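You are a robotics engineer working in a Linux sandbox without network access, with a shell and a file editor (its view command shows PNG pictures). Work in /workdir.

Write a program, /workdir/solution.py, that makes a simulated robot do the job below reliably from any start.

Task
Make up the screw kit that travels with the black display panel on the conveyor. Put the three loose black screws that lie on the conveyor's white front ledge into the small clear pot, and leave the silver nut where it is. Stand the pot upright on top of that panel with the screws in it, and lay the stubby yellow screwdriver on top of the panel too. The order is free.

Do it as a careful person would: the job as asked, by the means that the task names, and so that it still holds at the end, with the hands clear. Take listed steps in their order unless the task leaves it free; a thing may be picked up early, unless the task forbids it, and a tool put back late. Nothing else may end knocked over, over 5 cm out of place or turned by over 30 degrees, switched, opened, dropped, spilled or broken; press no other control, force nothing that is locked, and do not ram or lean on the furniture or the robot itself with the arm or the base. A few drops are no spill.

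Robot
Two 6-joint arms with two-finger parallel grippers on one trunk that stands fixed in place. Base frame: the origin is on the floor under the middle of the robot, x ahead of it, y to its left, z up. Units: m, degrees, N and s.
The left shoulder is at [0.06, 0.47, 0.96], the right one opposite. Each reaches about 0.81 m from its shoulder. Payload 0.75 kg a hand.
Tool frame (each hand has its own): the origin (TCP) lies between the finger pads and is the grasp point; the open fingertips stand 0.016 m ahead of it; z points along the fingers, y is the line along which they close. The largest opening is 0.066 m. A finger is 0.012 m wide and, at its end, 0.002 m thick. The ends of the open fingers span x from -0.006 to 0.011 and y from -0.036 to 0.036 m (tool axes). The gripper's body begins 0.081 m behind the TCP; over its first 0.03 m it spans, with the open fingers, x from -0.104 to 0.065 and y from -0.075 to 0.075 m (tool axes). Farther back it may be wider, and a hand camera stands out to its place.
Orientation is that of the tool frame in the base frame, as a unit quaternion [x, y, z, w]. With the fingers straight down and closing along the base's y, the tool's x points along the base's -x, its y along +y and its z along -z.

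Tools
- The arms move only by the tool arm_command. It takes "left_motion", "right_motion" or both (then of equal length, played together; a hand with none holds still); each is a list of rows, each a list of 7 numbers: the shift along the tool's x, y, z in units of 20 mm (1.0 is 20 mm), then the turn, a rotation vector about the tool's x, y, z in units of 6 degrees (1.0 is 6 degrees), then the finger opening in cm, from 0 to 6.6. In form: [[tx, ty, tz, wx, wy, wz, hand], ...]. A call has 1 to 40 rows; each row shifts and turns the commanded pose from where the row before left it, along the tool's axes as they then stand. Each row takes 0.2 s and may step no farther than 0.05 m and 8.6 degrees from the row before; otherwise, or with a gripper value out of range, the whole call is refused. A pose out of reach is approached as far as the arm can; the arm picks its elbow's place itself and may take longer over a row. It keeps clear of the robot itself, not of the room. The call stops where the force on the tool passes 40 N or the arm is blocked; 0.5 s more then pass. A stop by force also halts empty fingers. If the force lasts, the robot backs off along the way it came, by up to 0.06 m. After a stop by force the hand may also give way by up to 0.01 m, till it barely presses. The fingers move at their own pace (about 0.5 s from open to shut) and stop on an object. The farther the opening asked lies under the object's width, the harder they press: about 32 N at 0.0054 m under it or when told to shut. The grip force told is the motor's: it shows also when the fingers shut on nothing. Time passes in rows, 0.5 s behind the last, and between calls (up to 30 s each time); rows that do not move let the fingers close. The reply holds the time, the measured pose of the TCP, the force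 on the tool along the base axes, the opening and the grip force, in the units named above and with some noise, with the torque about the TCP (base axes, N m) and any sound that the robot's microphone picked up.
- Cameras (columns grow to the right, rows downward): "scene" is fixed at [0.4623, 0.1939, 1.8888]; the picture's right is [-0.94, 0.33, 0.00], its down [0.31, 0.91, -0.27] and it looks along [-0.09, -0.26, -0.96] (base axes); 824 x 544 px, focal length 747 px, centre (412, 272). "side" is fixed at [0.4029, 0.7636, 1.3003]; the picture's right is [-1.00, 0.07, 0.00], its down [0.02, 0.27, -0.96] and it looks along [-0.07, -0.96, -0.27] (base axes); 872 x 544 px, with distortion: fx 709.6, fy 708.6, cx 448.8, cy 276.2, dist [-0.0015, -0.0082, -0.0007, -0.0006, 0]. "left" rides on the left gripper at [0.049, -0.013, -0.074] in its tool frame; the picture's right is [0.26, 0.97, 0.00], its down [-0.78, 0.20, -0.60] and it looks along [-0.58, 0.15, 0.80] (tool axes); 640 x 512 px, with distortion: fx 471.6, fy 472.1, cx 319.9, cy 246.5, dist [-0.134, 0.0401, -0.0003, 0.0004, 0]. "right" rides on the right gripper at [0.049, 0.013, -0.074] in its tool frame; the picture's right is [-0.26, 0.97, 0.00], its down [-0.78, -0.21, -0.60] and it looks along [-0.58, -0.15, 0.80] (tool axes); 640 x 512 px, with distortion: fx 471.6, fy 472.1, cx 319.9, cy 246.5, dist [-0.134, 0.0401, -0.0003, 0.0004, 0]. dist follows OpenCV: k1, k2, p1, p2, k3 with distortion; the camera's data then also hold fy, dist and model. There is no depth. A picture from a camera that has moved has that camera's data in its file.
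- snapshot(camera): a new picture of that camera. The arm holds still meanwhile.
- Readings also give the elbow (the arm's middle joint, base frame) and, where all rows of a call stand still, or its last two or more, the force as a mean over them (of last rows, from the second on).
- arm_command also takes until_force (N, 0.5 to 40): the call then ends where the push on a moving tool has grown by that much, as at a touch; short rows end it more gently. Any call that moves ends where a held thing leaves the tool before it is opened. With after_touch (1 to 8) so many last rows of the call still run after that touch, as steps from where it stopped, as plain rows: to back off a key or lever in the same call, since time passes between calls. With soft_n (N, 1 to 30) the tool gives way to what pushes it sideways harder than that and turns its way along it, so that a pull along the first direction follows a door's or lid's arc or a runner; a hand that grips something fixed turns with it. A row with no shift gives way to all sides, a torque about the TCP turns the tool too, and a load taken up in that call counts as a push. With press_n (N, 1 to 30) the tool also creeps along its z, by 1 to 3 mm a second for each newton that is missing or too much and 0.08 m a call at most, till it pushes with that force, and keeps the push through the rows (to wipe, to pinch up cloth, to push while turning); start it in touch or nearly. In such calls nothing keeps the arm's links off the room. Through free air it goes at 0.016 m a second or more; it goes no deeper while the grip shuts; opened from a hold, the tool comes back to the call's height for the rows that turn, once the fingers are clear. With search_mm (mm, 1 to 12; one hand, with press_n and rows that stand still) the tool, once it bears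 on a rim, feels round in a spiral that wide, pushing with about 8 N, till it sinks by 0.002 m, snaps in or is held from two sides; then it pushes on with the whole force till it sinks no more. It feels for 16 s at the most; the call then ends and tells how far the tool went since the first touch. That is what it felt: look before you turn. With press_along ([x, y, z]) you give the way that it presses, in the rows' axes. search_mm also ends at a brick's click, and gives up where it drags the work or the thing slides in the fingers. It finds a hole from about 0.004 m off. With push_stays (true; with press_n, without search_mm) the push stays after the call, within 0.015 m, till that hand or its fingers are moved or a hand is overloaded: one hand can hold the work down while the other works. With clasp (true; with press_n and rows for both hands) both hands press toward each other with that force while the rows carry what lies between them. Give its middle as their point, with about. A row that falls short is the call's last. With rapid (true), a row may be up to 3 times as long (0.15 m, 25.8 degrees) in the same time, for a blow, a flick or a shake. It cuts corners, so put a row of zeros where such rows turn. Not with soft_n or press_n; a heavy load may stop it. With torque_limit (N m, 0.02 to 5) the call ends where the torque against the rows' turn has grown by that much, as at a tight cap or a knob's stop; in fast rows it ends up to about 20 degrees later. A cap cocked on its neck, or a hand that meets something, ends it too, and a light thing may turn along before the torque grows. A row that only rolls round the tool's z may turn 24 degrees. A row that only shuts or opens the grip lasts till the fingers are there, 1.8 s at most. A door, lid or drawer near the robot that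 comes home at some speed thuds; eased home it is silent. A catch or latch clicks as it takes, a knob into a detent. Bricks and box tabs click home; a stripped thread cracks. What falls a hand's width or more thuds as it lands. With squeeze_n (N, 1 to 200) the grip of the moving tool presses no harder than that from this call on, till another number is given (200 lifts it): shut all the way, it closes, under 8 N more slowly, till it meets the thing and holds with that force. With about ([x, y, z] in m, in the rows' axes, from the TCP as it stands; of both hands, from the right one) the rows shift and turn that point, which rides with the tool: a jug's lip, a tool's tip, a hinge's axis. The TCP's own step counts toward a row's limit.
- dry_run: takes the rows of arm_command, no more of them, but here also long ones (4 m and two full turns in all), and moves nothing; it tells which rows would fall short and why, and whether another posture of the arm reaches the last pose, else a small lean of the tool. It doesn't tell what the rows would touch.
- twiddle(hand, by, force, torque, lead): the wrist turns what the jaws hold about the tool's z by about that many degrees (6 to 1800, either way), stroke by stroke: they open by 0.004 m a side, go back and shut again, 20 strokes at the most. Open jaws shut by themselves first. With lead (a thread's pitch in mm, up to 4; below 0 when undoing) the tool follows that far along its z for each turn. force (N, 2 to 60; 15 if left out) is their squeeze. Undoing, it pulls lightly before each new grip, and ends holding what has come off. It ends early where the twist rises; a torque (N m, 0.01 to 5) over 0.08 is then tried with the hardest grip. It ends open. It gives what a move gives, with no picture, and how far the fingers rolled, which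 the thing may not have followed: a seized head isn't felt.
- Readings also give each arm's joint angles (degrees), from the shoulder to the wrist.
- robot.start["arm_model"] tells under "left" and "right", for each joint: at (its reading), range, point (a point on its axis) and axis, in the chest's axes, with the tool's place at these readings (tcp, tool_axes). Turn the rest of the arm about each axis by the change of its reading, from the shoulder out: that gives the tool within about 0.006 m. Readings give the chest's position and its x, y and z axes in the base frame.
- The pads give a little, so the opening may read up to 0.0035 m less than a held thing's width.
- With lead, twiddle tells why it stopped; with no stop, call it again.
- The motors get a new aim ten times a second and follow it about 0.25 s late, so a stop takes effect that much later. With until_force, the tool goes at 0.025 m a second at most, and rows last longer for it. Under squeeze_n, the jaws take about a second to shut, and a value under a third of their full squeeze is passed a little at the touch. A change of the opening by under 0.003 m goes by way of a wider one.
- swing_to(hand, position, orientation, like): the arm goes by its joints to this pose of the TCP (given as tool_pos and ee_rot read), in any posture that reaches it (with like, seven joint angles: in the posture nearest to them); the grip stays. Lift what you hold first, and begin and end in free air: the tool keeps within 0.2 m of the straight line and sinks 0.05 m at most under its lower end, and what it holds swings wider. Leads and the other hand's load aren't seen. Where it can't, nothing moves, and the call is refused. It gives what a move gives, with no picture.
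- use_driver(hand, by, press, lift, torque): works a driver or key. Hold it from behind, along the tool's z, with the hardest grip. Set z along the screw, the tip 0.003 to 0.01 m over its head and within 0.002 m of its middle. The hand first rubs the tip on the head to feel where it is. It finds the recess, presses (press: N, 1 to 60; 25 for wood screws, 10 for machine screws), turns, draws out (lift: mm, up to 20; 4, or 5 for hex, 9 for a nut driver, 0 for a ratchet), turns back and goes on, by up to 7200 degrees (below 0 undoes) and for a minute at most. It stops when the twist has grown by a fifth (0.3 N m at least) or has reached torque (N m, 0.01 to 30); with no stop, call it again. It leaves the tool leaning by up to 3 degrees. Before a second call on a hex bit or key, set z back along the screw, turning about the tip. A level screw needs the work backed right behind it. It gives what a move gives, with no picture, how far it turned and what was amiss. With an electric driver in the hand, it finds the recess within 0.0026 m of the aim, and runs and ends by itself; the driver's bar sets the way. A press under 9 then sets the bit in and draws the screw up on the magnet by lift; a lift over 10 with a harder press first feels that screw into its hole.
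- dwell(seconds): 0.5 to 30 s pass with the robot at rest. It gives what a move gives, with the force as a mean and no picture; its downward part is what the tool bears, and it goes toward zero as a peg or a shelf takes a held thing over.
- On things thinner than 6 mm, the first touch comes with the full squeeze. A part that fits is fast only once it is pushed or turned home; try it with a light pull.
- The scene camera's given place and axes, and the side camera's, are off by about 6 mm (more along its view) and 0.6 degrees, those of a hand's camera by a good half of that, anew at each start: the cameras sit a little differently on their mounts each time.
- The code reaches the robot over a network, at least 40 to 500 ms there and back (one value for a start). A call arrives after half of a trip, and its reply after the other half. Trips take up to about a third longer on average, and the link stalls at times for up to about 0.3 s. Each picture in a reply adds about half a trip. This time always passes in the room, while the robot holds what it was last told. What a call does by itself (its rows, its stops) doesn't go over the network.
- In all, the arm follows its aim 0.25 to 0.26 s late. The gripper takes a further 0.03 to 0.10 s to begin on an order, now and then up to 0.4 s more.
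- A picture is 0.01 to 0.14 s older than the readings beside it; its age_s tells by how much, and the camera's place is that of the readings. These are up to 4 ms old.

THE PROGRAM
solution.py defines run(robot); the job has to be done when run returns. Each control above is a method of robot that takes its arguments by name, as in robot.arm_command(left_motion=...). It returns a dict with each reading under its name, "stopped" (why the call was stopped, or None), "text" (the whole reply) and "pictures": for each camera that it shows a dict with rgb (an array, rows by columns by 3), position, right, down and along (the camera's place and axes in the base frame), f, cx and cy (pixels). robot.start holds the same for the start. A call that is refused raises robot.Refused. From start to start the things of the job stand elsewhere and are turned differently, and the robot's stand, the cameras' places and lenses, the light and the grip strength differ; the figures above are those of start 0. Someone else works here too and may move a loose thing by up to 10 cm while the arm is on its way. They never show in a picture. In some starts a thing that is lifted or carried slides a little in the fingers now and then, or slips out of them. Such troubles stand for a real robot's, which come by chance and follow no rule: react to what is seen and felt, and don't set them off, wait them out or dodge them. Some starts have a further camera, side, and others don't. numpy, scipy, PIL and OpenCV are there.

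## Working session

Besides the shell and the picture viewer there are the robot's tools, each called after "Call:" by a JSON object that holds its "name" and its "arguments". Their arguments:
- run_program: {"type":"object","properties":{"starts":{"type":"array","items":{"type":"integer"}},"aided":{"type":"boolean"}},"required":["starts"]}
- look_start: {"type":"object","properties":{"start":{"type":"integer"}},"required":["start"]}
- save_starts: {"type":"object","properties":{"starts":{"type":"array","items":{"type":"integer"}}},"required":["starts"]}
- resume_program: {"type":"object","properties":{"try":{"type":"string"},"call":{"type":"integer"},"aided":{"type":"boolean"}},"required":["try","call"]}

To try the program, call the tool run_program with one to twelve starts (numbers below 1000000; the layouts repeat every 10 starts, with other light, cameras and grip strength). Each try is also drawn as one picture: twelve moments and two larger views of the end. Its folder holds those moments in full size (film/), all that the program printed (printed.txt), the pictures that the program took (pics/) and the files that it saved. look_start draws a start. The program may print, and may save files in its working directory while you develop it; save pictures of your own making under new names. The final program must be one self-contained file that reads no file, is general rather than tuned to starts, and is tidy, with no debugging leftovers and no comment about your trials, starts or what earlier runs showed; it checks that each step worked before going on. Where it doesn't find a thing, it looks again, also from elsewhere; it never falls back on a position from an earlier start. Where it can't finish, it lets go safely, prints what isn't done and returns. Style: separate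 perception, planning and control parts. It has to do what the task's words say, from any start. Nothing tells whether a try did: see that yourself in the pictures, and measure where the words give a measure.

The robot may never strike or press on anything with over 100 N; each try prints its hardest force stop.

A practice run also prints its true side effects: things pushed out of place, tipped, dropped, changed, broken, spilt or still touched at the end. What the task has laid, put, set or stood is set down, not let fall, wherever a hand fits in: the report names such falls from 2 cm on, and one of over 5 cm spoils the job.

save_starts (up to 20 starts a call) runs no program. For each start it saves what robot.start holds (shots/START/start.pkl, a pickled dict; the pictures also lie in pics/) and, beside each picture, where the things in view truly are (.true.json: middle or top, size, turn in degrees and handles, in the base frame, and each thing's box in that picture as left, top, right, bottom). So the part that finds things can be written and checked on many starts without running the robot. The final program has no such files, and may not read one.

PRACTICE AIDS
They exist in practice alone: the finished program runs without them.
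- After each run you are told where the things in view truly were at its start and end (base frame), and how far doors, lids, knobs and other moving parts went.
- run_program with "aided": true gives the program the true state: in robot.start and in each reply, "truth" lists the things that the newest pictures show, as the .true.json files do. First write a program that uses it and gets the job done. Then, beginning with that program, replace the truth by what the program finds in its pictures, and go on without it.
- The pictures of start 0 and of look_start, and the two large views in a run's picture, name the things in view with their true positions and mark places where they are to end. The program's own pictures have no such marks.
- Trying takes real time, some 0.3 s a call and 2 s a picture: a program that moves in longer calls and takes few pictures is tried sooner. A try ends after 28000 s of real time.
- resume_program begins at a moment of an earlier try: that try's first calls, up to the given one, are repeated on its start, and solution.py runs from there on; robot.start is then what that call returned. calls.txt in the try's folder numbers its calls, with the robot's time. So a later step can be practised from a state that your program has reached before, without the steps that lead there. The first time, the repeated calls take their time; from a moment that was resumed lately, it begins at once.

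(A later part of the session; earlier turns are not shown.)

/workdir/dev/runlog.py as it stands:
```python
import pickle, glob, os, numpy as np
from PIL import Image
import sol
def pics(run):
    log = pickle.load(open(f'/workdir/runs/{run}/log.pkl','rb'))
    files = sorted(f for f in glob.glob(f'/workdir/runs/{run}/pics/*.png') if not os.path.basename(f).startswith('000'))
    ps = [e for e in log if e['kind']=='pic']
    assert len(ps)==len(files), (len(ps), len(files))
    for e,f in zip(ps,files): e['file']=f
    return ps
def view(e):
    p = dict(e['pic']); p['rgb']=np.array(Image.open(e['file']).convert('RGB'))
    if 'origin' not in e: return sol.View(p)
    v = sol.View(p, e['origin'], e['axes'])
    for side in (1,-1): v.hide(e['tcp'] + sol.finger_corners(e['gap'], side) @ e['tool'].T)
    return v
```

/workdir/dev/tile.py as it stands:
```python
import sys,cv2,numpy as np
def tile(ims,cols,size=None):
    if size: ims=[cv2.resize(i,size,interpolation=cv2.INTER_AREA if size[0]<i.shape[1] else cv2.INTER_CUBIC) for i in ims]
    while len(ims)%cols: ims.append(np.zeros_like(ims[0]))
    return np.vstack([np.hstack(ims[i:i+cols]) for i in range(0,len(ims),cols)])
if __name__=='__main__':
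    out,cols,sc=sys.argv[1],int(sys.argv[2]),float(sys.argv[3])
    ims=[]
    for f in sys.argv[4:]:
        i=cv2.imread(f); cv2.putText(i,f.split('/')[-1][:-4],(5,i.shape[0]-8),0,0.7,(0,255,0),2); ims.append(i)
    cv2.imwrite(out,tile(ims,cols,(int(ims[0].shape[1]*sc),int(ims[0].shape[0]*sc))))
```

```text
truly, at the start (base frame, m): black screw middle [0.323, -0.128, 0.903], turned -90.0 degrees; small pot middle [0.305, -0.071, 0.915], turned -46.0 degrees; black screw middle [0.323, 0.008, 0.903], turned -90.0 degrees; black screw middle [0.303, 0.082, 0.903], turned -90.0 degrees; display panel middle [0.512, 0.019, 1.011], turned -90.0 degrees; stubby screwdriver middle [0.314, 0.254, 0.916], turned -155.0 degrees; conveyor roller middle [0.391, -0.455, 0.881], turned to 0.0 degrees (shut 0.0, open 360.0); conveyor roller middle [0.391, -0.506, 0.881], turned to -0.0 degrees (shut 0.0, open 360.0); front panel screw middle [0.442, -0.026, 1.022], turned to 1440.0 degrees (shut 0.0, open 1440.0); conveyor roller middle [0.391, -0.404, 0.881], turned to 0.0 degrees (shut 0.0, open 360.0); conveyor roller middle [0.391, -0.556, 0.881], turned to -0.0 degrees (shut 0.0, open 360.0); conveyor roller middle [0.391, -0.353, 0.881], turned to 0.0 degrees (shut 0.0, open 360.0); conveyor roller middle [0.391, -0.607, 0.881], turned to -0.0 degrees (shut 0.0, open 360.0); conveyor roller middle [0.391, 0.155, 0.881], turned to 0.0 degrees (shut 0.0, open 360.0); conveyor roller middle [0.391, 0.104, 0.881], turned to 0.0 degrees (shut 0.0, open 360.0); conveyor roller middle [0.391, 0.206, 0.881], turned to 0.0 degrees (shut 0.0, open 360.0)
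truly, at the end (base frame, m): black screw middle [0.488, 0.098, 1.028], turned -33.0 degrees; small pot middle [0.492, 0.095, 1.035], turned -9.0 degrees; black screw middle [0.499, 0.095, 1.034], turned -11.0 degrees; black screw middle [0.494, 0.094, 1.031], turned 97.0 degrees; display panel middle [0.512, 0.019, 1.011], turned -90.0 degrees; stubby screwdriver middle [0.495, 0.184, 1.036], turned 170.0 degrees; steel nut middle [0.313, 0.32, 0.903], turned -90.0 degrees; conveyor roller middle [0.391, -0.455, 0.881], turned to 0.0 degrees (shut 0.0, open 360.0); conveyor roller middle [0.391, -0.506, 0.881], turned to -0.0 degrees (shut 0.0, open 360.0); conveyor roller middle [0.391, 0.46, 0.881], turned to 0.0 degrees (shut 0.0, open 360.0); conveyor roller middle [0.391, -0.404, 0.881], turned to 0.0 degrees (shut 0.0, open 360.0); conveyor roller middle [0.391, 0.51, 0.881], turned to 0.0 degrees (shut 0.0, open 360.0); conveyor roller middle [0.391, 0.409, 0.881], turned to 0.0 degrees (shut 0.0, open 360.0); conveyor roller middle [0.391, -0.556, 0.881], turned to -0.0 degrees (shut 0.0, open 360.0); conveyor roller middle [0.391, 0.561, 0.881], turned to 0.0 degrees (shut 0.0, open 360.0); conveyor roller middle [0.391, -0.353, 0.881], turned to 0.0 degrees (shut 0.0, open 360.0)
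truly, parts that move: conveyor roller turns from 0 (shut) to 360 (open) degrees: 0 at the start, 0 to 0 on the way, 0 at the end; conveyor roller turns from 0 (shut) to 360 (open) degrees: -0 at the start, -0 to -0 on the way, -0 at the end; front panel screw turns from 0 (shut) to 1440 (open) degrees: 1440 at the start, 1440 to 1440 on the way, 1440 at the end; conveyor roller turns from 0 (shut) to 360 (open) degrees: 0 at the start, 0 to 0 on the way, 0 at the end; conveyor roller turns from 0 (shut) to 360 (open) degrees: -0 at the start, -0 to -0 on the way, -0 at the end; conveyor roller turns from 0 (shut) to 360 (open) degrees: 0 at the start, 0 to 0 on the way, 0 at the end; conveyor roller turns from 0 (shut) to 360 (open) degrees: -0 at the start, -0 to -0 on the way, -0 at the end; conveyor roller turns from 0 (shut) to 360 (open) degrees: 0 at the start, -0.4 to 0 on the way, -0.4 at the end
Done: the pot with the screws and the screwdriver are on the panel

start 154: the program ran to its end; ended at 364 s after 201 calls; force stops 0; side effects: none; picture: runs/023_start154/film.png
truly, at the start (base frame, m): black screw middle [0.323, -0.128, 0.903], turned -90.0 degrees; small pot middle [0.329, -0.034, 0.915], turned -95.0 degrees; black screw middle [0.323, 0.008, 0.903], turned -90.0 degrees; black screw middle [0.303, 0.082, 0.903], turned -90.0 degrees; display panel middle [0.512, 0.019, 1.011], turned -90.0 degrees; stubby screwdriver middle [0.305, 0.159, 0.916], turned 145.0 degrees; front panel screw middle [0.442, -0.026, 1.022], turned to 1440.0 degrees (shut 0.0, open 1440.0); conveyor roller middle [0.391, 0.155, 0.881], turned to 0.0 degrees (shut 0.0, open 360.0); conveyor roller middle [0.391, 0.206, 0.881], turned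 to 0.0 degrees (shut 0.0, open 360.0); steel nut middle [0.313, 0.32, 0.903], turned -90.0 degrees; conveyor roller middle [0.391, 0.104, 0.881], turned to 0.0 degrees (shut 0.0, open 360.0); conveyor roller middle [0.391, 0.256, 0.881], turned to 0.0 degrees (shut 0.0, open 360.0); conveyor roller middle [0.391, -0.099, 0.881], turned to 0.0 degrees (shut 0.0, open 360.0); conveyor roller middle [0.391, -0.048, 0.881], turned to 0.0 degrees (shut 0.0, open 360.0); conveyor roller middle [0.391, -0.15, 0.881], turned to 0.0 degrees (shut 0.0, open 360.0); conveyor roller middle [0.391, 0.053, 0.881], turned to 0.0 degrees (shut 0.0, open 360.0)
truly, at the end (base frame, m): black screw middle [0.497, 0.104, 1.027], turned -50.0 degrees; small pot middle [0.5, 0.101, 1.035], turned -77.0 degrees; black screw middle [0.502, 0.105, 1.031], turned -69.0 degrees; black screw middle [0.5, 0.096, 1.027], turned -57.0 degrees; display panel middle [0.512, 0.019, 1.011], turned -90.0 degrees; stubby screwdriver middle [0.509, 0.185, 1.036], turned 174.0 degrees; steel nut middle [0.313, 0.32, 0.903], turned -90.0 degrees; conveyor roller middle [0.391, -0.455, 0.881], turned to 0.0 degrees (shut 0.0, open 360.0); conveyor roller middle [0.391, -0.506, 0.881], turned to -0.0 degrees (shut 0.0, open 360.0); conveyor roller middle [0.391, -0.404, 0.881], turned to 0.0 degrees (shut 0.0, open 360.0); conveyor roller middle [0.391, -0.556, 0.881], turned to -0.0 degrees (shut 0.0, open 360.0); conveyor roller middle [0.391, 0.358, 0.881], turned to 0.0 degrees (shut 0.0, open 360.0); conveyor roller middle [0.391, -0.353, 0.881], turned to 0.0 degrees (shut 0.0, open 360.0); conveyor roller middle [0.391, -0.607, 0.881], turned to -0.0 degrees (shut 0.0, open 360.0); conveyor roller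 middle [0.391, 0.307, 0.881], turned to 0.0 degrees (shut 0.0, open 360.0); conveyor roller middle [0.391, -0.302, 0.881], turned to 0.0 degrees (shut 0.0, open 360.0)
truly, parts that move: front panel screw turns from 0 (shut) to 1440 (open) degrees: 1440 at the start, 1440 to 1440 on the way, 1440 at the end; conveyor roller turns from 0 (shut) to 360 (open) degrees: 0 at the start, 0 to 0.1 on the way, 0.1 at the end; conveyor roller turns from 0 (shut) to 360 (open) degrees: 0 at the start, 0 to 0 on the way, 0 at the end; conveyor roller turns from 0 (shut) to 360 (open) degrees: 0 at the start, 0 to 0.1 on the way, 0.1 at the end; conveyor roller turns from 0 (shut) to 360 (open) degrees: 0 at the start, 0 to 0 on the way, 0 at the end; conveyor roller turns from 0 (shut) to 360 (open) degrees: 0 at the start, 0 to 0.1 on the way, 0.1 at the end; conveyor roller turns from 0 (shut) to 360 (open) degrees: 0 at the start, 0 to 0.1 on the way, 0.1 at the end; conveyor roller turns from 0 (shut) to 360 (open) degrees: 0 at the start, 0 to 0.1 on the way, 0.1 at the end
Done: the pot with the screws and the screwdriver are on the panel

start 155: the program ran to its end; ended at 434 s after 300 calls; force stops 0; side effects: none; picture: runs/023_start155/film.png
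truly, at the start (base frame, m): black screw middle [0.373, -0.078, 0.903], turned -90.0 degrees; small pot middle [0.363, 0.006, 0.915], turned 40.0 degrees; black screw middle [0.373, 0.058, 0.903], turned -90.0 degrees; black screw middle [0.353, 0.132, 0.903], turned -90.0 degrees; display panel middle [0.562, 0.069, 1.011], turned -90.0 degrees; stubby screwdriver middle [0.339, 0.258, 0.916], turned -151.0 degrees; conveyor roller middle [0.441, -0.456, 0.881], turned to -0.0 degrees (shut 0.0, open 360.0); conveyor roller middle [0.441, -0.506, 0.881], turned to -0.0 degrees (shut 0.0, open 360.0); conveyor roller middle [0.441, -0.405, 0.881], turned to 0.0 degrees (shut 0.0, open 360.0); conveyor roller middle [0.441, -0.557, 0.881], turned to -0.0 degrees (shut 0.0, open 360.0); front panel screw middle [0.492, 0.024, 1.022], turned to 1440.0 degrees (shut 0.0, open 1440.0); steel nut middle [0.363, 0.37, 0.903], turned -90.0 degrees; conveyor roller middle [0.441, -0.354, 0.881], turned to 0.0 degrees (shut 0.0, open 360.0); conveyor roller middle [0.441, 0.205, 0.881], turned to 0.0 degrees (shut 0.0, open 360.0); conveyor roller middle [0.441, 0.256, 0.881], turned to 0.0 degrees (shut 0.0, open 360.0); conveyor roller middle [0.441, -0.608, 0.881], turned to -0.0 degrees (shut 0.0, open 360.0)
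truly, at the end (base frame, m): black screw middle [0.542, 0.128, 1.027], turned 142.0 degrees; small pot middle [0.54, 0.131, 1.035], turned 67.0 degrees; black screw middle [0.536, 0.133, 1.027], turned -54.0 degrees; black screw middle [0.546, 0.128, 1.03], turned -19.0 degrees; display panel middle [0.562, 0.07, 1.011], turned -90.0 degrees; stubby screwdriver middle [0.543, 0.226, 1.036], turned -164.0 degrees; steel nut middle [0.363, 0.37, 0.903], turned -90.0 degrees; conveyor roller middle [0.441, 0.459, 0.881], turned to 0.0 degrees (shut 0.0, open 360.0); conveyor roller middle [0.441, -0.456, 0.881], turned to -0.0 degrees (shut 0.0, open 360.0); conveyor roller middle [0.441, -0.506, 0.881], turned to -0.0 degrees (shut 0.0, open 360.0); conveyor roller middle [0.441, 0.51, 0.881], turned to 0.0 degrees (shut 0.0, open 360.0); conveyor roller middle [0.441, 0.408, 0.881], turned to 0.0 degrees (shut 0.0, open 360.0); conveyor roller middle [0.441, -0.405, 0.881], turned to 0.0 degrees (shut 0.0, open 360.0); conveyor roller middle [0.441, -0.557, 0.881], turned to -0.0 degrees (shut 0.0, open 360.0); conveyor roller middle [0.441, 0.357, 0.881], turned to 0.0 degrees (shut 0.0, open 360.0); conveyor roller middle [0.441, -0.354, 0.881], turned to 0.0 degrees (shut 0.0, open 360.0)
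truly, parts that move: conveyor roller turns from 0 (shut) to 360 (open) degrees: -0 at the start, -0 to -0 on the way, -0 at the end; conveyor roller turns from 0 (shut) to 360 (open) degrees: -0 at the start, -0 to -0 on the way, -0 at the end; conveyor roller turns from 0 (shut) to 360 (open) degrees: 0 at the start, 0 to 0 on the way, 0 at the end; conveyor roller turns from 0 (shut) to 360 (open) degrees: -0 at the start, -0 to -0 on the way, -0 at the end; front panel screw turns from 0 (shut) to 1440 (open) degrees: 1440 at the start, 1440 to 1440 on the way, 1440 at the end; conveyor roller turns from 0 (shut) to 360 (open) degrees: 0 at the start, 0 to 0 on the way, 0 at the end; conveyor roller turns from 0 (shut) to 360 (open) degrees: 0 at the start, -2.3 to 0 on the way, -2.3 at the end; conveyor roller turns from 0 (shut) to 360 (open) degrees: 0 at the start, 0 to 0 on the way, 0 at the end
Setback: the left arm was stopped in row 4 (left hand): the held thing left the tool; the commanded pose is now the measured one
Setback: the screw is not held: the gap is 0 mm
Setback: the screw is not held: the gap is 0 mm
Done: the pot with the screws and the screwdriver are on the panel

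start 156: the program ran to its end; ended at 320 s after 202 calls; force stops 0; side effects: none; picture: runs/023_start156/film.png
truly, at the start (base frame, m): black screw middle [0.373, -0.178, 0.903], turned -90.0 degrees; small pot middle [0.374, -0.108, 0.915], turned -23.0 degrees; black screw middle [0.373, -0.042, 0.903], turned -90.0 degrees; black screw middle [0.353, 0.032, 0.903], turned -90.0 degrees; display panel middle [0.562, -0.031, 1.011], turned -90.0 degrees; stubby screwdriver middle [0.354, 0.101, 0.916], turned 138.0 degrees; front panel screw middle [0.492, -0.076, 1.022], turned to 1440.0 degrees (shut 0.0, open 1440.0); conveyor roller middle [0.441, 0.46, 0.881], turned to 0.0 degrees (shut 0.0, open 360.0); conveyor roller middle [0.441, 0.511, 0.881], turned to 0.0 degrees (shut 0.0, open 360.0); conveyor roller middle [0.441, 0.41, 0.881], turned to 0.0 degrees (shut 0.0, open 360.0); conveyor roller middle [0.441, 0.562, 0.881], turned to 0.0 degrees (shut 0.0, open 360.0); steel nut middle [0.363, 0.27, 0.903], turned -90.0 degrees; conveyor roller middle [0.441, 0.359, 0.881], turned to 0.0 degrees (shut 0.0, open 360.0); conveyor roller middle [0.441, -0.149, 0.881], turned to 0.0 degrees (shut 0.0, open 360.0); conveyor roller middle [0.441, -0.098, 0.881], turned to 0.0 degrees (shut 0.0, open 360.0); conveyor roller middle [0.441, 0.613, 0.881], turned to 0.0 degrees (shut 0.0, open 360.0)
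truly, at the end (base frame, m): black screw middle [0.545, 0.068, 1.027], turned -89.0 degrees; small pot middle [0.547, 0.067, 1.035], turned -7.0 degrees; black screw middle [0.55, 0.061, 1.031], turned -70.0 degrees; black screw middle [0.549, 0.069, 1.031], turned -75.0 degrees; display panel middle [0.562, -0.031, 1.011], turned -90.0 degrees; stubby screwdriver middle [0.553, 0.14, 1.036], turned 167.0 degrees; conveyor roller middle [0.441, -0.454, 0.881], turned to 0.0 degrees (shut 0.0, open 360.0); conveyor roller middle [0.441, -0.505, 0.881], turned to 0.0 degrees (shut 0.0, open 360.0); conveyor roller middle [0.441, 0.511, 0.881], turned to 0.0 degrees (shut 0.0, open 360.0); conveyor roller middle [0.441, -0.403, 0.881], turned to 0.0 degrees (shut 0.0, open 360.0); conveyor roller middle [0.441, -0.556, 0.881], turned to -0.0 degrees (shut 0.0, open 360.0); conveyor roller middle [0.441, 0.562, 0.881], turned to 0.0 degrees (shut 0.0, open 360.0); steel nut middle [0.363, 0.27, 0.903], turned -90.0 degrees; conveyor roller middle [0.441, -0.352, 0.881], turned to 0.0 degrees (shut 0.0, open 360.0); conveyor roller middle [0.441, -0.606, 0.881], turned to -0.0 degrees (shut 0.0, open 360.0); conveyor roller middle [0.441, 0.613, 0.881], turned to 0.0 degrees (shut 0.0, open 360.0)
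truly, parts that move: front panel screw turns from 0 (shut) to 1440 (open) degrees: 1440 at the start, 1440 to 1440 on the way, 1440 at the end; conveyor roller turns from 0 (shut) to 360 (open) degrees: 0 at the start, 0 to 0 on the way, 0 at the end; conveyor roller turns from 0 (shut) to 360 (open) degrees: 0 at the start, 0 to 0 on the way, 0 at the end; conveyor roller turns from 0 (shut) to 360 (open) degrees: 0 at the start, 0 to 0 on the way, 0 at the end; conveyor roller turns from 0 (shut) to 360 (open) degrees: 0 at the start, 0 to 0 on the way, 0 at the end; conveyor roller turns from 0 (shut) to 360 (open) degrees: 0 at the start, 0 to 0 on the way, 0 at the end; conveyor roller turns from 0 (shut) to 360 (open) degrees: 0 at the start, -1.6 to 0 on the way, -1.6 at the end; conveyor roller turns from 0 (shut) to 360 (open) degrees: 0 at the start, -1.6 to 0 on the way, -1.6 at the end
Done: the pot with the screws and the screwdriver are on the panel

start 157: the program ran to its end; ended at 280 s after 167 calls; force stops 0; side effects: none; picture: runs/023_start157/film.png
truly, at the start (base frame, m): black screw middle [0.323, -0.128, 0.903], turned -90.0 degrees; small pot middle [0.301, -0.051, 0.915], turned 133.0 degrees; black screw middle [0.323, 0.008, 0.903], turned -90.0 degrees; black screw middle [0.303, 0.082, 0.903], turned -90.0 degrees; display panel middle [0.512, 0.019, 1.011], turned -90.0 degrees; stubby screwdriver middle [0.295, 0.247, 0.916], turned 48.0 degrees; front panel screw middle [0.442, -0.026, 1.022], turned to 1440.0 degrees (shut 0.0, open 1440.0); conveyor roller middle [0.391, 0.104, 0.881], turned to 0.0 degrees (shut 0.0, open 360.0); conveyor roller middle [0.391, 0.155, 0.881], turned to 0.0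 degrees (shut 0.0, open 360.0); conveyor roller middle [0.391, -0.15, 0.881], turned to 0.0 degrees (shut 0.0, open 360.0); conveyor roller middle [0.391, -0.099, 0.881], turned to 0.0 degrees (shut 0.0, open 360.0); conveyor roller middle [0.391, 0.053, 0.881], turned to 0.0 degrees (shut 0.0, open 360.0); conveyor roller middle [0.391, -0.201, 0.881], turned to 0.0 degrees (shut 0.0, open 360.0); conveyor roller middle [0.391, 0.206, 0.881], turned to 0.0 degrees (shut 0.0, open 360.0); conveyor roller middle [0.391, -0.048, 0.881], turned to 0.0 degrees (shut 0.0, open 360.0); conveyor roller middle [0.391, 0.002, 0.881], turned to 0.0 degrees (shut 0.0, open 360.0)
truly, at the end (base frame, m): black screw middle [0.485, 0.095, 1.027], turned -60.0 degrees; small pot middle [0.488, 0.095, 1.035], turned 163.0 degrees; black screw middle [0.486, 0.097, 1.032], turned -170.0 degrees; black screw middle [0.492, 0.098, 1.031], turned -159.0 degrees; display panel middle [0.512, 0.019, 1.011], turned -90.0 degrees; stubby screwdriver middle [0.499, 0.18, 1.036], turned 2.0 degrees; steel nut middle [0.313, 0.32, 0.903], turned -90.0 degrees; conveyor roller middle [0.391, -0.455, 0.881], turned to 0.0 degrees (shut 0.0, open 360.0); conveyor roller middle [0.391, -0.506, 0.881], turned to -0.0 degrees (shut 0.0, open 360.0); conveyor roller middle [0.391, -0.404, 0.881], turned to 0.0 degrees (shut 0.0, open 360.0); conveyor roller middle [0.391, 0.409, 0.881], turned to 0.0 degrees (shut 0.0, open 360.0); conveyor roller middle [0.391, -0.556, 0.881], turned to -0.0 degrees (shut 0.0, open 360.0); conveyor roller middle [0.391, 0.358, 0.881], turned to 0.0 degrees (shut 0.0, open 360.0); conveyor roller middle [0.391, -0.353, 0.881], turned to 0.0 degrees (shut 0.0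, open 360.0); conveyor roller middle [0.391, -0.607, 0.881], turned to -0.0 degrees (shut 0.0, open 360.0); conveyor roller middle [0.391, 0.307, 0.881], turned to 0.0 degrees (shut 0.0, open 360.0)
truly, parts that move: front panel screw turns from 0 (shut) to 1440 (open) degrees: 1440 at the start, 1440 to 1440 on the way, 1440 at the end; conveyor roller turns from 0 (shut) to 360 (open) degrees: 0 at the start, -0.3 to 0 on the way, -0.3 at the end; conveyor roller turns from 0 (shut) to 360 (open) degrees: 0 at the start, -0.3 to 0 on the way, -0.3 at the end; conveyor roller turns from 0 (shut) to 360 (open) degrees: 0 at the start, -0.2 to 0 on the way, -0.2 at the end; conveyor roller turns from 0 (shut) to 360 (open) degrees: 0 at the start, -0.2 to 0 on the way, -0.2 at the end; conveyor roller turns from 0 (shut) to 360 (open) degrees: 0 at the start, -0.3 to 0 on the way, -0.3 at the end; conveyor roller turns from 0 (shut) to 360 (open) degrees: 0 at the start, 0 to 0 on the way, 0 at the end; conveyor roller turns from 0 (shut) to 360 (open) degrees: 0 at the start, 0 to 0 on the way, 0 at the end
Done: the pot with the screws and the screwdriver are on the panel

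start 159: the program ran to its end; ended at 316 s after 178 calls; force stops 0; side effects: none; picture: runs/023_start159/film.png
truly, at the start (base frame, m): black screw middle [0.323, -0.178, 0.903], turned -90.0 degrees; small pot middle [0.306, -0.095, 0.915], turned 26.0 degrees; black screw middle [0.323, -0.042, 0.903], turned -90.0 degrees; black screw middle [0.303, 0.032, 0.903], turned -90.0 degrees; display panel middle [0.512, -0.031, 1.011], turned -90.0 degrees; stubby screwdriver middle [0.283, 0.133, 0.916], turned -126.0 degrees; front panel screw middle [0.442, -0.076, 1.022], turned to 1440.0 degrees (shut 0.0, open 1440.0); conveyor roller middle [0.391, -0.2, 0.881], turned to 0.0 degrees (shut 0.0, open 360.0); conveyor roller middle [0.391, -0.149, 0.881], turned to 0.0 degrees (shut 0.0, open 360.0); conveyor roller middle [0.391, 0.105, 0.881], turned to 0.0 degrees (shut 0.0, open 360.0); conveyor roller middle [0.391, -0.251, 0.881], turned to 0.0 degrees (shut 0.0, open 360.0); conveyor roller middle [0.391, 0.054, 0.881], turned to 0.0 degrees (shut 0.0, open 360.0); conveyor roller middle [0.391, 0.156, 0.881], turned to 0.0 degrees (shut 0.0, open 360.0); steel nut middle [0.313, 0.27, 0.903], turned -90.0 degrees; conveyor roller middle [0.391, -0.098, 0.881], turned to 0.0 degrees (shut 0.0, open 360.0); conveyor roller middle [0.391, 0.003, 0.881], turned to 0.0 degrees (shut 0.0, open 360.0)
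truly, at the end (base frame, m): black screw middle [0.494, 0.018, 1.027], turned -60.0 degrees; small pot middle [0.493, 0.021, 1.035], turned 45.0 degrees; black screw middle [0.492, 0.022, 1.033], turned 128.0 degrees; black screw middle [0.497, 0.025, 1.031], turned -138.0 degrees; display panel middle [0.511, -0.035, 1.011], turned -90.0 degrees; stubby screwdriver middle [0.479, 0.125, 1.036], turned 175.0 degrees; conveyor roller middle [0.391, -0.454, 0.881], turned to 0.0 degrees (shut 0.0, open 360.0); conveyor roller middle [0.391, -0.505, 0.881], turned to 0.0 degrees (shut 0.0, open 360.0); conveyor roller middle [0.391, -0.403, 0.881], turned to 0.0 degrees (shut 0.0, open 360.0); conveyor roller middle [0.391, -0.556, 0.881], turned to -0.0 degrees (shut 0.0, open 360.0); conveyor roller middle [0.391, -0.352, 0.881], turned to 0.0 degrees (shut 0.0, open 360.0); conveyor roller middle [0.391, -0.606, 0.881], turned to -0.0 degrees (shut 0.0, open 360.0); steel nut middle [0.313, 0.27, 0.903], turned -90.0 degrees; conveyor roller middle [0.391, 0.613, 0.881], turned to 0.0 degrees (shut 0.0, open 360.0); conveyor roller middle [0.391, -0.657, 0.881], turned to -0.0 degrees (shut 0.0, open 360.0); conveyor roller middle [0.391, 0.664, 0.881], turned to 0.0 degrees (shut 0.0, open 360.0)
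truly, parts that move: front panel screw turns from 0 (shut) to 1440 (open) degrees: 1440 at the start, 1440 to 1440 on the way, 1440 at the end; conveyor roller turns from 0 (shut) to 360 (open) degrees: 0 at the start, 0 to 0 on the way, 0 at the end; conveyor roller turns from 0 (shut) to 360 (open) degrees: 0 at the start, -0.9 to 7.5 on the way, 7.5 at the end; conveyor roller turns from 0 (shut) to 360 (open) degrees: 0 at the start, -0.9 to 0 on the way, -0.9 at the end; conveyor roller turns from 0 (shut) to 360 (open) degrees: 0 at the start, 0 to 0 on the way, 0 at the end; conveyor roller turns from 0 (shut) to 360 (open) degrees: 0 at the start, -0.9 to 7.6 on the way, 7.6 at the end; conveyor roller turns from 0 (shut) to 360 (open) degrees: 0 at the start, 0 to 0 on the way, 0 at the end; conveyor roller turns from 0 (shut) to 360 (open) degrees: 0 at the start, -0.9 to 7.5 on the way, 7.5 at the end
Done: the pot with the screws and the screwdriver are on the panel
```

```bash
cd /workdir/runs/023_start138 && grep -n "Setback\|count_screws\|map_scene\|take \|pic" trace.txt | cut -c1-260 | head -120
```

```text
3:#  pic 0 scene
4:> map_scene () -> None (screwdriver[0.2685 0.2347 0.9165]@30/f0.9000, pot[ 0.2977 -0.0153  0.93  ]@0/f0.9000, screw[0.3    0.1463 0.9035]@168/f0.9000, screw[ 0.3184 -0.0652  0.9035]@14/f0.9000, screw[0.3183 0.0715 0.9035]@-13/f0.9000)
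6:#  pic 1 left
8:#  pic 2 left
13:#  pic 3 left
16:#  pic 4 left
20:#  pic 5 left
25:> take (screwdriver[0.2685 0.2347 0.9165]@30/f0.9000, patch[0.51   0.2467 1.021 ]) -> (left, screwdriver[0.2623 0.2173 0.9165]@28/f0.9000, [0.07 att[29.  6.  0.] [0.2593 0.215  0.9215]], [2.05 att[374.   6.   0.] [0.4576 0.2258 1.0425]]) 
40:#  pic 6 scene
41:> map_scene () -> None (screwdriver[0.4683 0.2447 1.0375]@15/f1.0210, pot[ 0.2977 -0.0152  0.93  ]@0/f0.9000, screw[0.3    0.1463 0.9035]@167/f0.9000, screw[ 0.3184 -0.0652  0.9035]@15/f0.9000, screw[0.3183 0.0715 0.9035]@-12/f0.9000)
43:#  pic 7 right
45:#  pic 8 right
50:#  pic 9 right
54:#  pic 10 right
58:#  pic 11 right
66:#  pic 12 right
70:> take (screw[ 0.3184 -0.0652  0.9035]@15/f0.9000, None) -> (right, screw[ 0.3205 -0.0787  0.9028]@12/f0.8993, [1.26 att[13. 12.  8.] [ 0.3192 -0.0824  0.9158]], [0.06 att[15.  4.  0.] [ 0.3011 -0.0315  0.9372]]) 
73:#  pic 13 right
76:#  pic 14 right
79:#  pic 15 right
87:#  pic 16 right
88:> count_screws (job n=1 A=82) -> None 
91:#  pic 17 scene
92:> map_scene () -> None (screwdriver[0.4684 0.2448 1.0375]@15/f1.0210, pot[ 0.2978 -0.0154  0.93  ]@0/f0.9000, screw[0.3    0.1463 0.9035]@168/f0.9000, screw[0.3183 0.0716 0.9035]@-13/f0.9000)
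95:#  pic 18 left
98:#  pic 19 left
103:#  pic 20 left
110:#  pic 21 left
114:> take (screw[0.3    0.1463 0.9035]@168/f0.9000, None) -> (left, screw[0.3007 0.132  0.9043]@167/f0.9008, [0.11 att[346.   0.   0.] [0.2925 0.1319 0.9167]], [0.37 att[330.  12.   0.] [ 0.2905 -0.0299  0.9388]]) 
117:#  pic 22 left
122:#  pic 23 left
130:#  pic 24 left
131:> count_screws (job n=2 A=138) -> None 
134:#  pic 25 scene
135:> map_scene () -> None (screwdriver[0.4684 0.2447 1.0375]@15/f1.0210, pot[ 0.2975 -0.015   0.93  ]@0/f0.9000, screw[0.3183 0.0715 0.9035]@-13/f0.9000)
138:#  pic 26 left
141:#  pic 27 left
146:#  pic 28 left
153:#  pic 29 left
157:#  pic 30 left
161:#  pic 31 left
169:#  pic 32 left
173:> take (screw[0.3183 0.0715 0.9035]@-13/f0.9000, None) -> (left, screw[0.3183 0.0595 0.9033]@-13/f0.8998, [0.30 att[-14.   6.   4.] [0.3145 0.0578 0.9157]], [0.33 att[330.   8.  -4.] [ 0.2887 -0.0278  0.9373]]) 
177:#  pic 33 left
180:#  pic 34 left
186:Setback: the screw is still between the fingers
199:#  pic 35 scene
200:> map_scene () -> None (screwdriver[0.4684 0.2447 1.0375]@15/f1.0210, pot[ 0.2966 -0.0138  0.93  ]@0/f0.9000)
203:#  pic 36 right
204:> count_screws (job n=3 A=154) -> None 
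210:#  pic 37 left
214:#  pic 38 left
217:#  pic 39 left
222:> take (pot[ 0.2966 -0.0138  0.93  ]@0/f0.9000, patch[0.51  0.182 1.021]) -> (left, pot[ 0.3013 -0.0268  0.93  ]@0/f0.9000, [0.51 att[266.  24.   0.] [ 0.2999 -0.0243  0.9229]], [0.67 att[296.  24.   0.] [0.4906 0.1501 1.0439]]) 
240:#  pic 40 scene
241:> map_scene () -> None (pot[0.4922 0.1618 1.051 ]@0/f1.0210, screwdriver[0.4684 0.2447 1.0375]@15/f1.0210)
```

View /workdir/runs/023_start138/film.png

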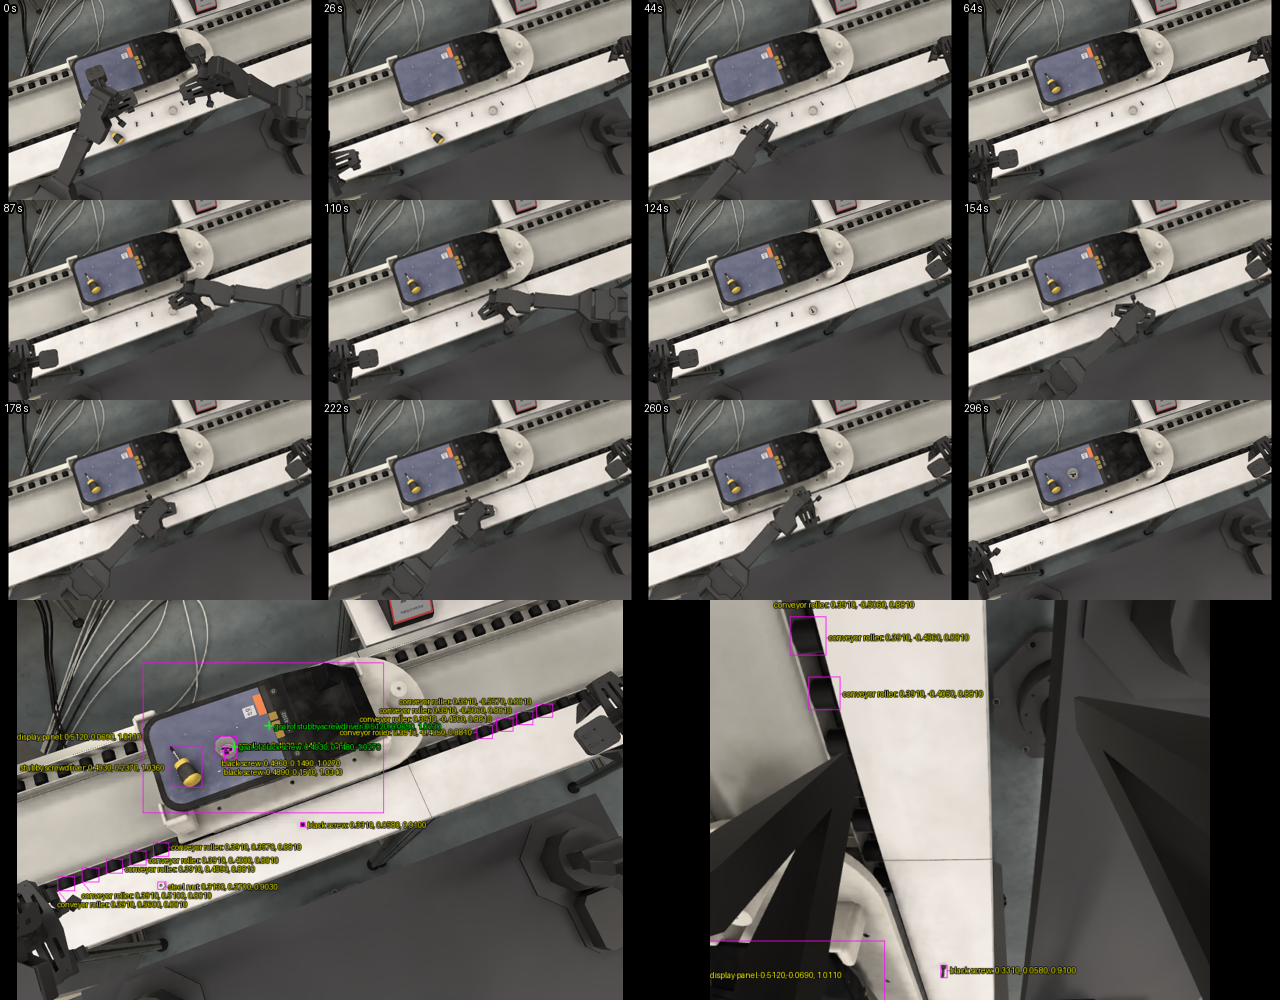

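```bash
cd /workdir/runs/023_start138 && sed -n 140,204p trace.txt | cut -c1-220; cd /workdir/dev; cat show.py; python3 show.py 3 0.8 023_start138:32,33,34,36,24,39
```

```text
~  l t=178.1 to [0.3138 0.0571 0.9628] by [-17.9  -3.7 -30.4] err [-0.5 -0.5 -5.1] F [  8.1 -14.3   3.5] gap 0.04
#  pic 27 left
> see (left) -> screw[0.3164 0.0585 0.9035]@-14/f0.9000 
~    set_fingers tcp [0.313  0.0565 0.9577] F [ 5.3 -9.4  0.4] gap 0.02
~  l t=180.8 to [0.3158 0.0576 0.9288] by [  2.8   1.1 -28.9] err [ 1.2 -0.9  4.8] F [ 0.4 -4.3  6.4] gap 0.02
~  l t=182.0 to [0.3158 0.0576 0.9288] by [-1.2  0.9 -4.8] err [ 0.3 -0.1  2. ] F [  7.7 -10.2   4.1] gap 0.02
#  pic 28 left
> see (left) -> screw[0.3175 0.0595 0.9035]@-13/f0.9000 
~  l t=183.6 to [0.3169 0.0586 0.9208] by [  0.2   0.2 -10.3] err [-3.1 -0.9 -2.2] F [ 1.9 -3.9  5.1] gap 0.02
~    touch_down tcp [0.314  0.0581 0.9166] F [ 2.1 -3.8  9.5] gap 0.02
~    touch_down tcp [0.3141 0.0579 0.9165] F [ 4.  -7.8 13.5] gap 0.0192
~    touch_down tcp [0.3141 0.0578 0.9164] F [ 5.  -8.8 15.3] gap 0.0192
~    touch_down tcp [0.3141 0.0579 0.9164] F [ 1.7 -5.4 12.4] gap 0.0192
#  pic 29 left
> see (left) -> screw[0.3184 0.0592 0.9031]@-12/f0.8996 
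~  l t=188.0 to [0.3178 0.0584 0.9284] by [ 3.2  0.  11.7] err [-0.   2.2 -7.5] F [-2.9  3.  -7.6] gap 0.02
~  l t=189.2 to [0.3178 0.0584 0.9284] by [ 0.  -2.2  7.5] err [ 0.3 -0.3  1.6] F [-1.7  5.8 -6.3] gap 0.02
#  pic 30 left
> see (left) -> screw[0.3174 0.0595 0.9031]@-14/f0.8996 
~  l t=190.5 to [0.3167 0.0587 0.9284] by [-2.1 -0.3 -1.8] err [ 0.3  0.3 -3.1] F [ 5.2 -9.6 -0.2] gap 0.02
~  l t=191.7 to [0.3167 0.0587 0.9284] by [-0.3 -0.3  3.1] err [-0.4  0.2  0.1] F [-1.4  4.  -6.9] gap 0.02
#  pic 31 left
> see (left) -> screw[0.3172 0.0596 0.9031]@-14/f0.8996 
~  l t=193.2 to [0.3166 0.0587 0.9204] by [-0.3 -1.  -8.6] err [-1.2  0.3 -0. ] F [ 1.8 -0.2  5.2] gap 0.02
~    touch_down tcp [0.3154 0.0585 0.9189] F [ 2.7 -2.7  6.3] gap 0.02
~    touch_down tcp [0.3153 0.0585 0.9167] F [ 2.7 -3.7  8.1] gap 0.02
~    touch_down tcp [0.3154 0.0583 0.9166] F [ 3.6 -6.  12.9] gap 0.0196
~    touch_down tcp [0.3154 0.0581 0.9165] F [ 3.8 -6.3 15.7] gap 0.0192
~    touch_down tcp [0.3154 0.0582 0.9166] F [ 3.3 -5.  11.7] gap 0.0192
#  pic 32 left
> see (left) -> screw[0.3183 0.0595 0.9033]@-13/f0.8998 
~    set_fingers tcp [0.3145 0.0578 0.9157] F [ 1.2 -5.3  9.2] gap 0.0036
> grip (screw[0.3144 0.058  0.9035]@-14/f0.9000, att[-14.   6.   4.]) -> screw[0.3183 0.0595 0.9033]@-13/f0.8998 
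> take (screw[0.3183 0.0715 0.9035]@-13/f0.9000, None) -> (left, screw[0.3183 0.0595 0.9033]@-13/f0.8998, [0.30 att[-14.   6.   4.] [0.3145 0.0578 0.9157]], [0.33 att[330.   8.  -4.] [ 0.2887 -0.0278  0.9373]]) 
~  l t=199.9 to [0.3145 0.0578 0.9637] by [ 0.  0. 48.] err [ 1.  -0.9 -3.8] F [-0.7  2.  -9.4] gap 0.0036
~  l t=201.1 to [0.3145 0.0578 0.9637] by [-1.   0.9  3.8] err [-2.1 -0.6  2.1] F [ 10.8 -19.    2.8] gap 0.0036
~  l t=202.9 to [ 0.2725 -0.0179  0.9652] by [-39.9 -75.1  -0.6] err [ 0.7  1.9 -2. ] F [-7.4 18.9 -3.5] gap 0.0036
#  pic 33 left
> see (left) -> pot[ 0.298  -0.029   0.9298]@0/f0.8998 
~  l t=205.1 to [ 0.295  -0.0259  0.9562] by [ 21.1 -10.5  -7.2] err [ 0.2  0.  -0.5] F [-9.7 20.8 -4.8] gap 0.0036
#  pic 34 left
> see (left) -> pot[ 0.3    -0.0274  0.9298]@0/f0.8998 
~  l t=207.6 to [ 0.297  -0.0254  0.9392] by [  0.8  -0.1 -16.8] err [-1.  -0.2 -2.1] F [  4.1 -11.4  11.3] gap 0.0036
~    set_fingers tcp [ 0.2961 -0.0252  0.9337] F [-0.4  2.   3.6] gap 0.0088
~    set_fingers tcp [ 0.2964 -0.0254  0.9332] F [  6.4 -13.4   9.2] gap 0.0032
~  l t=211.8 to [ 0.2964 -0.0254  0.9732] by [ 0.  0. 40.] err [ 0.  -1.6  1.4] F [-0.6  1.  -8.6] gap 0.0032
Setback: the screw is still between the fingers
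~  l t=213.2 to [ 0.2725 -0.0179  0.9652] by [-23.9   9.1  -9.4] err [-0.6  0.1 -1.4] F [ 10.3 -23.    3. ] gap 0.0032
~  l t=215.0 to [0.3145 0.0578 0.9637] by [42.6 75.6 -0.1] err [ 1.2 -1.2  2.1] F [  7.7 -15.4  -0.4] gap 0.0032
~  l t=216.8 to [0.3161 0.0589 0.931 ] by [  0.4   2.3 -34.8] err [-1.3  1.1 -0.6] F [ 2.  -3.   6.6] gap 0.0032
~  l t=218.2 to [0.3148 0.06   0.921 ] by [ 0.   0.  -9.4] err [ 2.  -0.3  6.9] F [  3.8 -10.2  17.2] gap 0.0032
~    touch_down tcp [0.3172 0.0593 0.9278] F [ 4.3 -9.2 18.6] gap 0.0032
~    touch_down tcp [0.3177 0.0589 0.9278] F [ 3.4 -7.7 19.3] gap 0.0032
~    touch_down tcp [0.3179 0.0589 0.9278] F [ 2.7 -5.  13.2] gap 0.0032
~    set_fingers tcp [0.3165 0.0604 0.9195] F [-2.2  3.4  2.5] gap 0.0084
~    set_fingers tcp [0.3159 0.0615 0.9175] F [ 2.4 -6.   4.4] gap 0.0204
~  l t=225.0 to [0.3112 0.0593 0.9972] by [-4.7 -2.2 79.7] err [ 1.3  1.1 -0.5] F [ 0.6  0.2 -9.7] gap 0.0204
~  l t=226.8 to [0.2942 0.09   1.1   ] by [-18.3  29.6 103.3] err [0.2 0.7 2.7] F [ 0.2  0.6 -8. ] gap 0.0204
~  l t=230.6 to [0.2599 0.4699 1.1   ] by [-34.5 379.2  -2.7] err [-4.6 -0.5  4.7] F [ 9.1 -0.9  7. ] gap 0.066
#  pic 35 scene
> map_scene () -> None (screwdriver[0.4684 0.2447 1.0375]@15/f1.0210, pot[ 0.2966 -0.0138  0.93  ]@0/f0.9000)
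> choose_hand (.) -> (right, ([0.00 att[ 0. 27.  0.] [ 0.2873 -0.0138  0.9831]])) 
~  r t=237.4 to [ 0.2873 -0.0138  0.9831] by [  34.2  456.  -115.5] err [0.1 2.  3.7] F [ -5.2 -17.8  -1.9] gap 0.066
#  pic 36 right
> count_screws (job n=3 A=154) -> None 
import sys, subprocess
from runlog import pics
# usage: show.py cols scale run:k,k,k run:k ...
files=[]
for a in sys.argv[3:]:
    run,ks=a.split(':'); ps=pics(run)
    for k in ks.split(','):
        if '-' in k[1:]:
            a,b=k.split('-'); files+= [p['file'] for p in ps[int(a):int(b)+1]]
        else: files.append(ps[int(k)]['file'])
subprocess.run(['python3','tile.py','../pics/t.png',sys.argv[1],sys.argv[2]]+files)
```

View /workdir/pics/t.png

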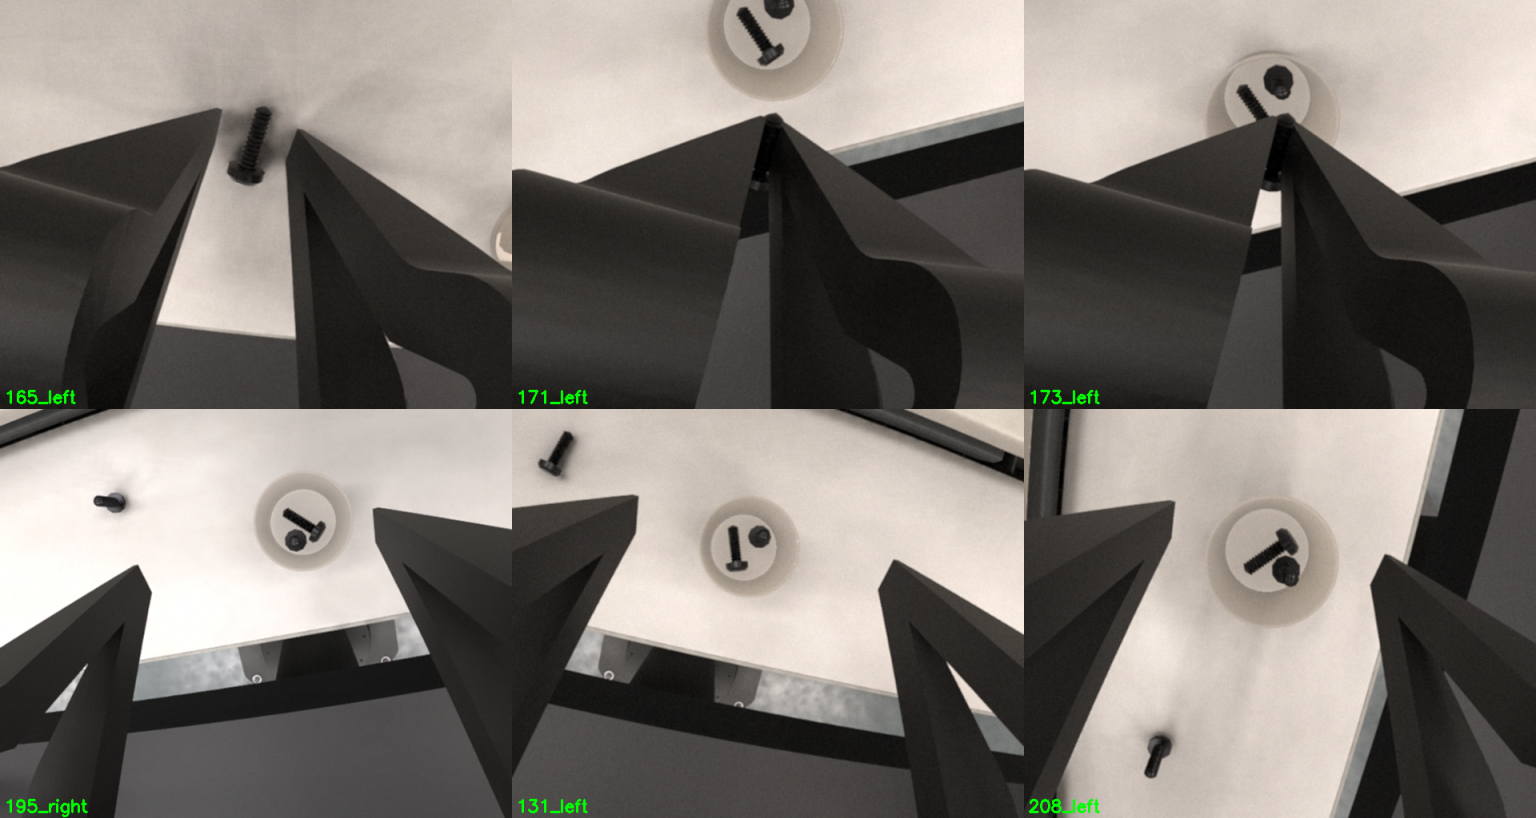

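```bash
cd /workdir/dev && cat runlog.py sub.py; sed -n 1,60p f4.py; ls ../runs | wc -l; ls ../shots | wc -l; ls ../runs | tr '\n' ' '
```

```text
import pickle, glob, os, numpy as np
from PIL import Image
import sol
def pics(run):
    log = pickle.load(open(f'/workdir/runs/{run}/log.pkl','rb'))
    files = sorted(f for f in glob.glob(f'/workdir/runs/{run}/pics/*.png') if not os.path.basename(f).startswith('000'))
    ps = [e for e in log if e['kind']=='pic']
    assert len(ps)==len(files), (len(ps), len(files))
    for e,f in zip(ps,files): e['file']=f
    return ps
def view(e):
    p = dict(e['pic']); p['rgb']=np.array(Image.open(e['file']).convert('RGB'))
    if 'origin' not in e: return sol.View(p)
    v = sol.View(p, e['origin'], e['axes'])
    for side in (1,-1): v.hide(e['tcp'] + sol.finger_corners(e['gap'], side) @ e['tool'].T)
    return v
def sub(p,a,b):
    s=open(p).read(); assert s.count(a)==1,(p,a,s.count(a)); open(p,'w').write(s.replace(a,b))
H,P,Q,C,J='src/00_head.py','src/10_perception.py','src/20_planning.py','src/30_control.py','src/40_job.py'
import glob,sys,pickle
from runlog import *
from sol import *
rec=[]
_is=sol.is_screw_shaped
def spy(a,c,area):
    fr=sys._getframe(1).f_locals
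    p=fr['points'].mean(0)
    rec.append((cur,*p[:2],np.ptp(a)*1e3,np.ptp(c)*1e3,area/np.ptp(a)/np.ptp(c),a.std()/c.std(),np.percentile(fr['shade'][fr['window']][fr['part']],40),np.percentile(fr['grey'][fr['window']][fr['ring']],35)/fr['bright'],_is(a,c,area)))
    return _is(a,c,area)
sol.is_screw_shaped=spy
for r in sorted(glob.glob('../runs/02[02]*')):
    r=r.split('/')[-1]; s=int(r.split('start')[1])%10
    x=0.365 if s in (0,5,6) else 0.315
    for k,e in enumerate(pics(r)):
        if 'origin' not in e or e['gap']<0.015 or abs(e['tcp'][1])>0.42: continue
        cur=f'{r}:{k}'
        find_screws(view(e),Patch(np.array([x,e['tcp'][1],0.9]),0.04,0.1))
pickle.dump(rec,open('f4.pkl','wb'))
A=np.array([r[1:] for r in rec],float); ok=A[:,-1]>0
np.set_printoptions(precision=2,suppress=True,linewidth=150)
print(ok.sum(),np.percentile(A[ok][:,2:8],[0,1,5,50,95,99,100],axis=0))
bad=[r for r in rec if not r[-1]]
print(len(bad))
for r in bad[:60]: print(r[0],np.array(r[1:-1]))
106
120
002_start0 003_start3 003_start5 003_start8 004_start1 004_start5 005_start0 005_start2 005_start5 006_start2 006_start5 007_start1 007_start2 007_start4 008_start0 008_start1 008_start6 009_start21 009_start23 009_start27 009_start29 010_start30 010_start32 010_start34 010_start35 010_start36 010_start38 010_start41 010_start47 011_start40 011_start42 011_start43 011_start44 011_start45 011_start46 011_start48 011_start49 011_start50 011_start51 011_start55 011_start57 012_start30 012_start32 012_start35 012_start38 012_start42 012_start43 012_start48 012_start49 013_start100 013_start101 013_start102 013_start103 013_start104 013_start105 013_start106 013_start107 013_start108 013_start109 013_start110 013_start116 019_start101 019_start110 019_start120 019_start121 019_start122 019_start123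 019_start126 019_start128 019_start224 019_start234 019_start275 019_start299 020_start126 020_start130 020_start131 020_start132 020_start133 020_start134 020_start135 020_start137 021_start132 022_start136 022_start138 022_start139 022_start140 022_start141 022_start142 022_start143 022_start144 022_start145 022_start146 022_start147 022_start148 023_start138 023_start139 023_start140 023_start150 023_start151 023_start152 023_start153 023_start154 023_start155 023_start156 023_start157 023_start159 
```

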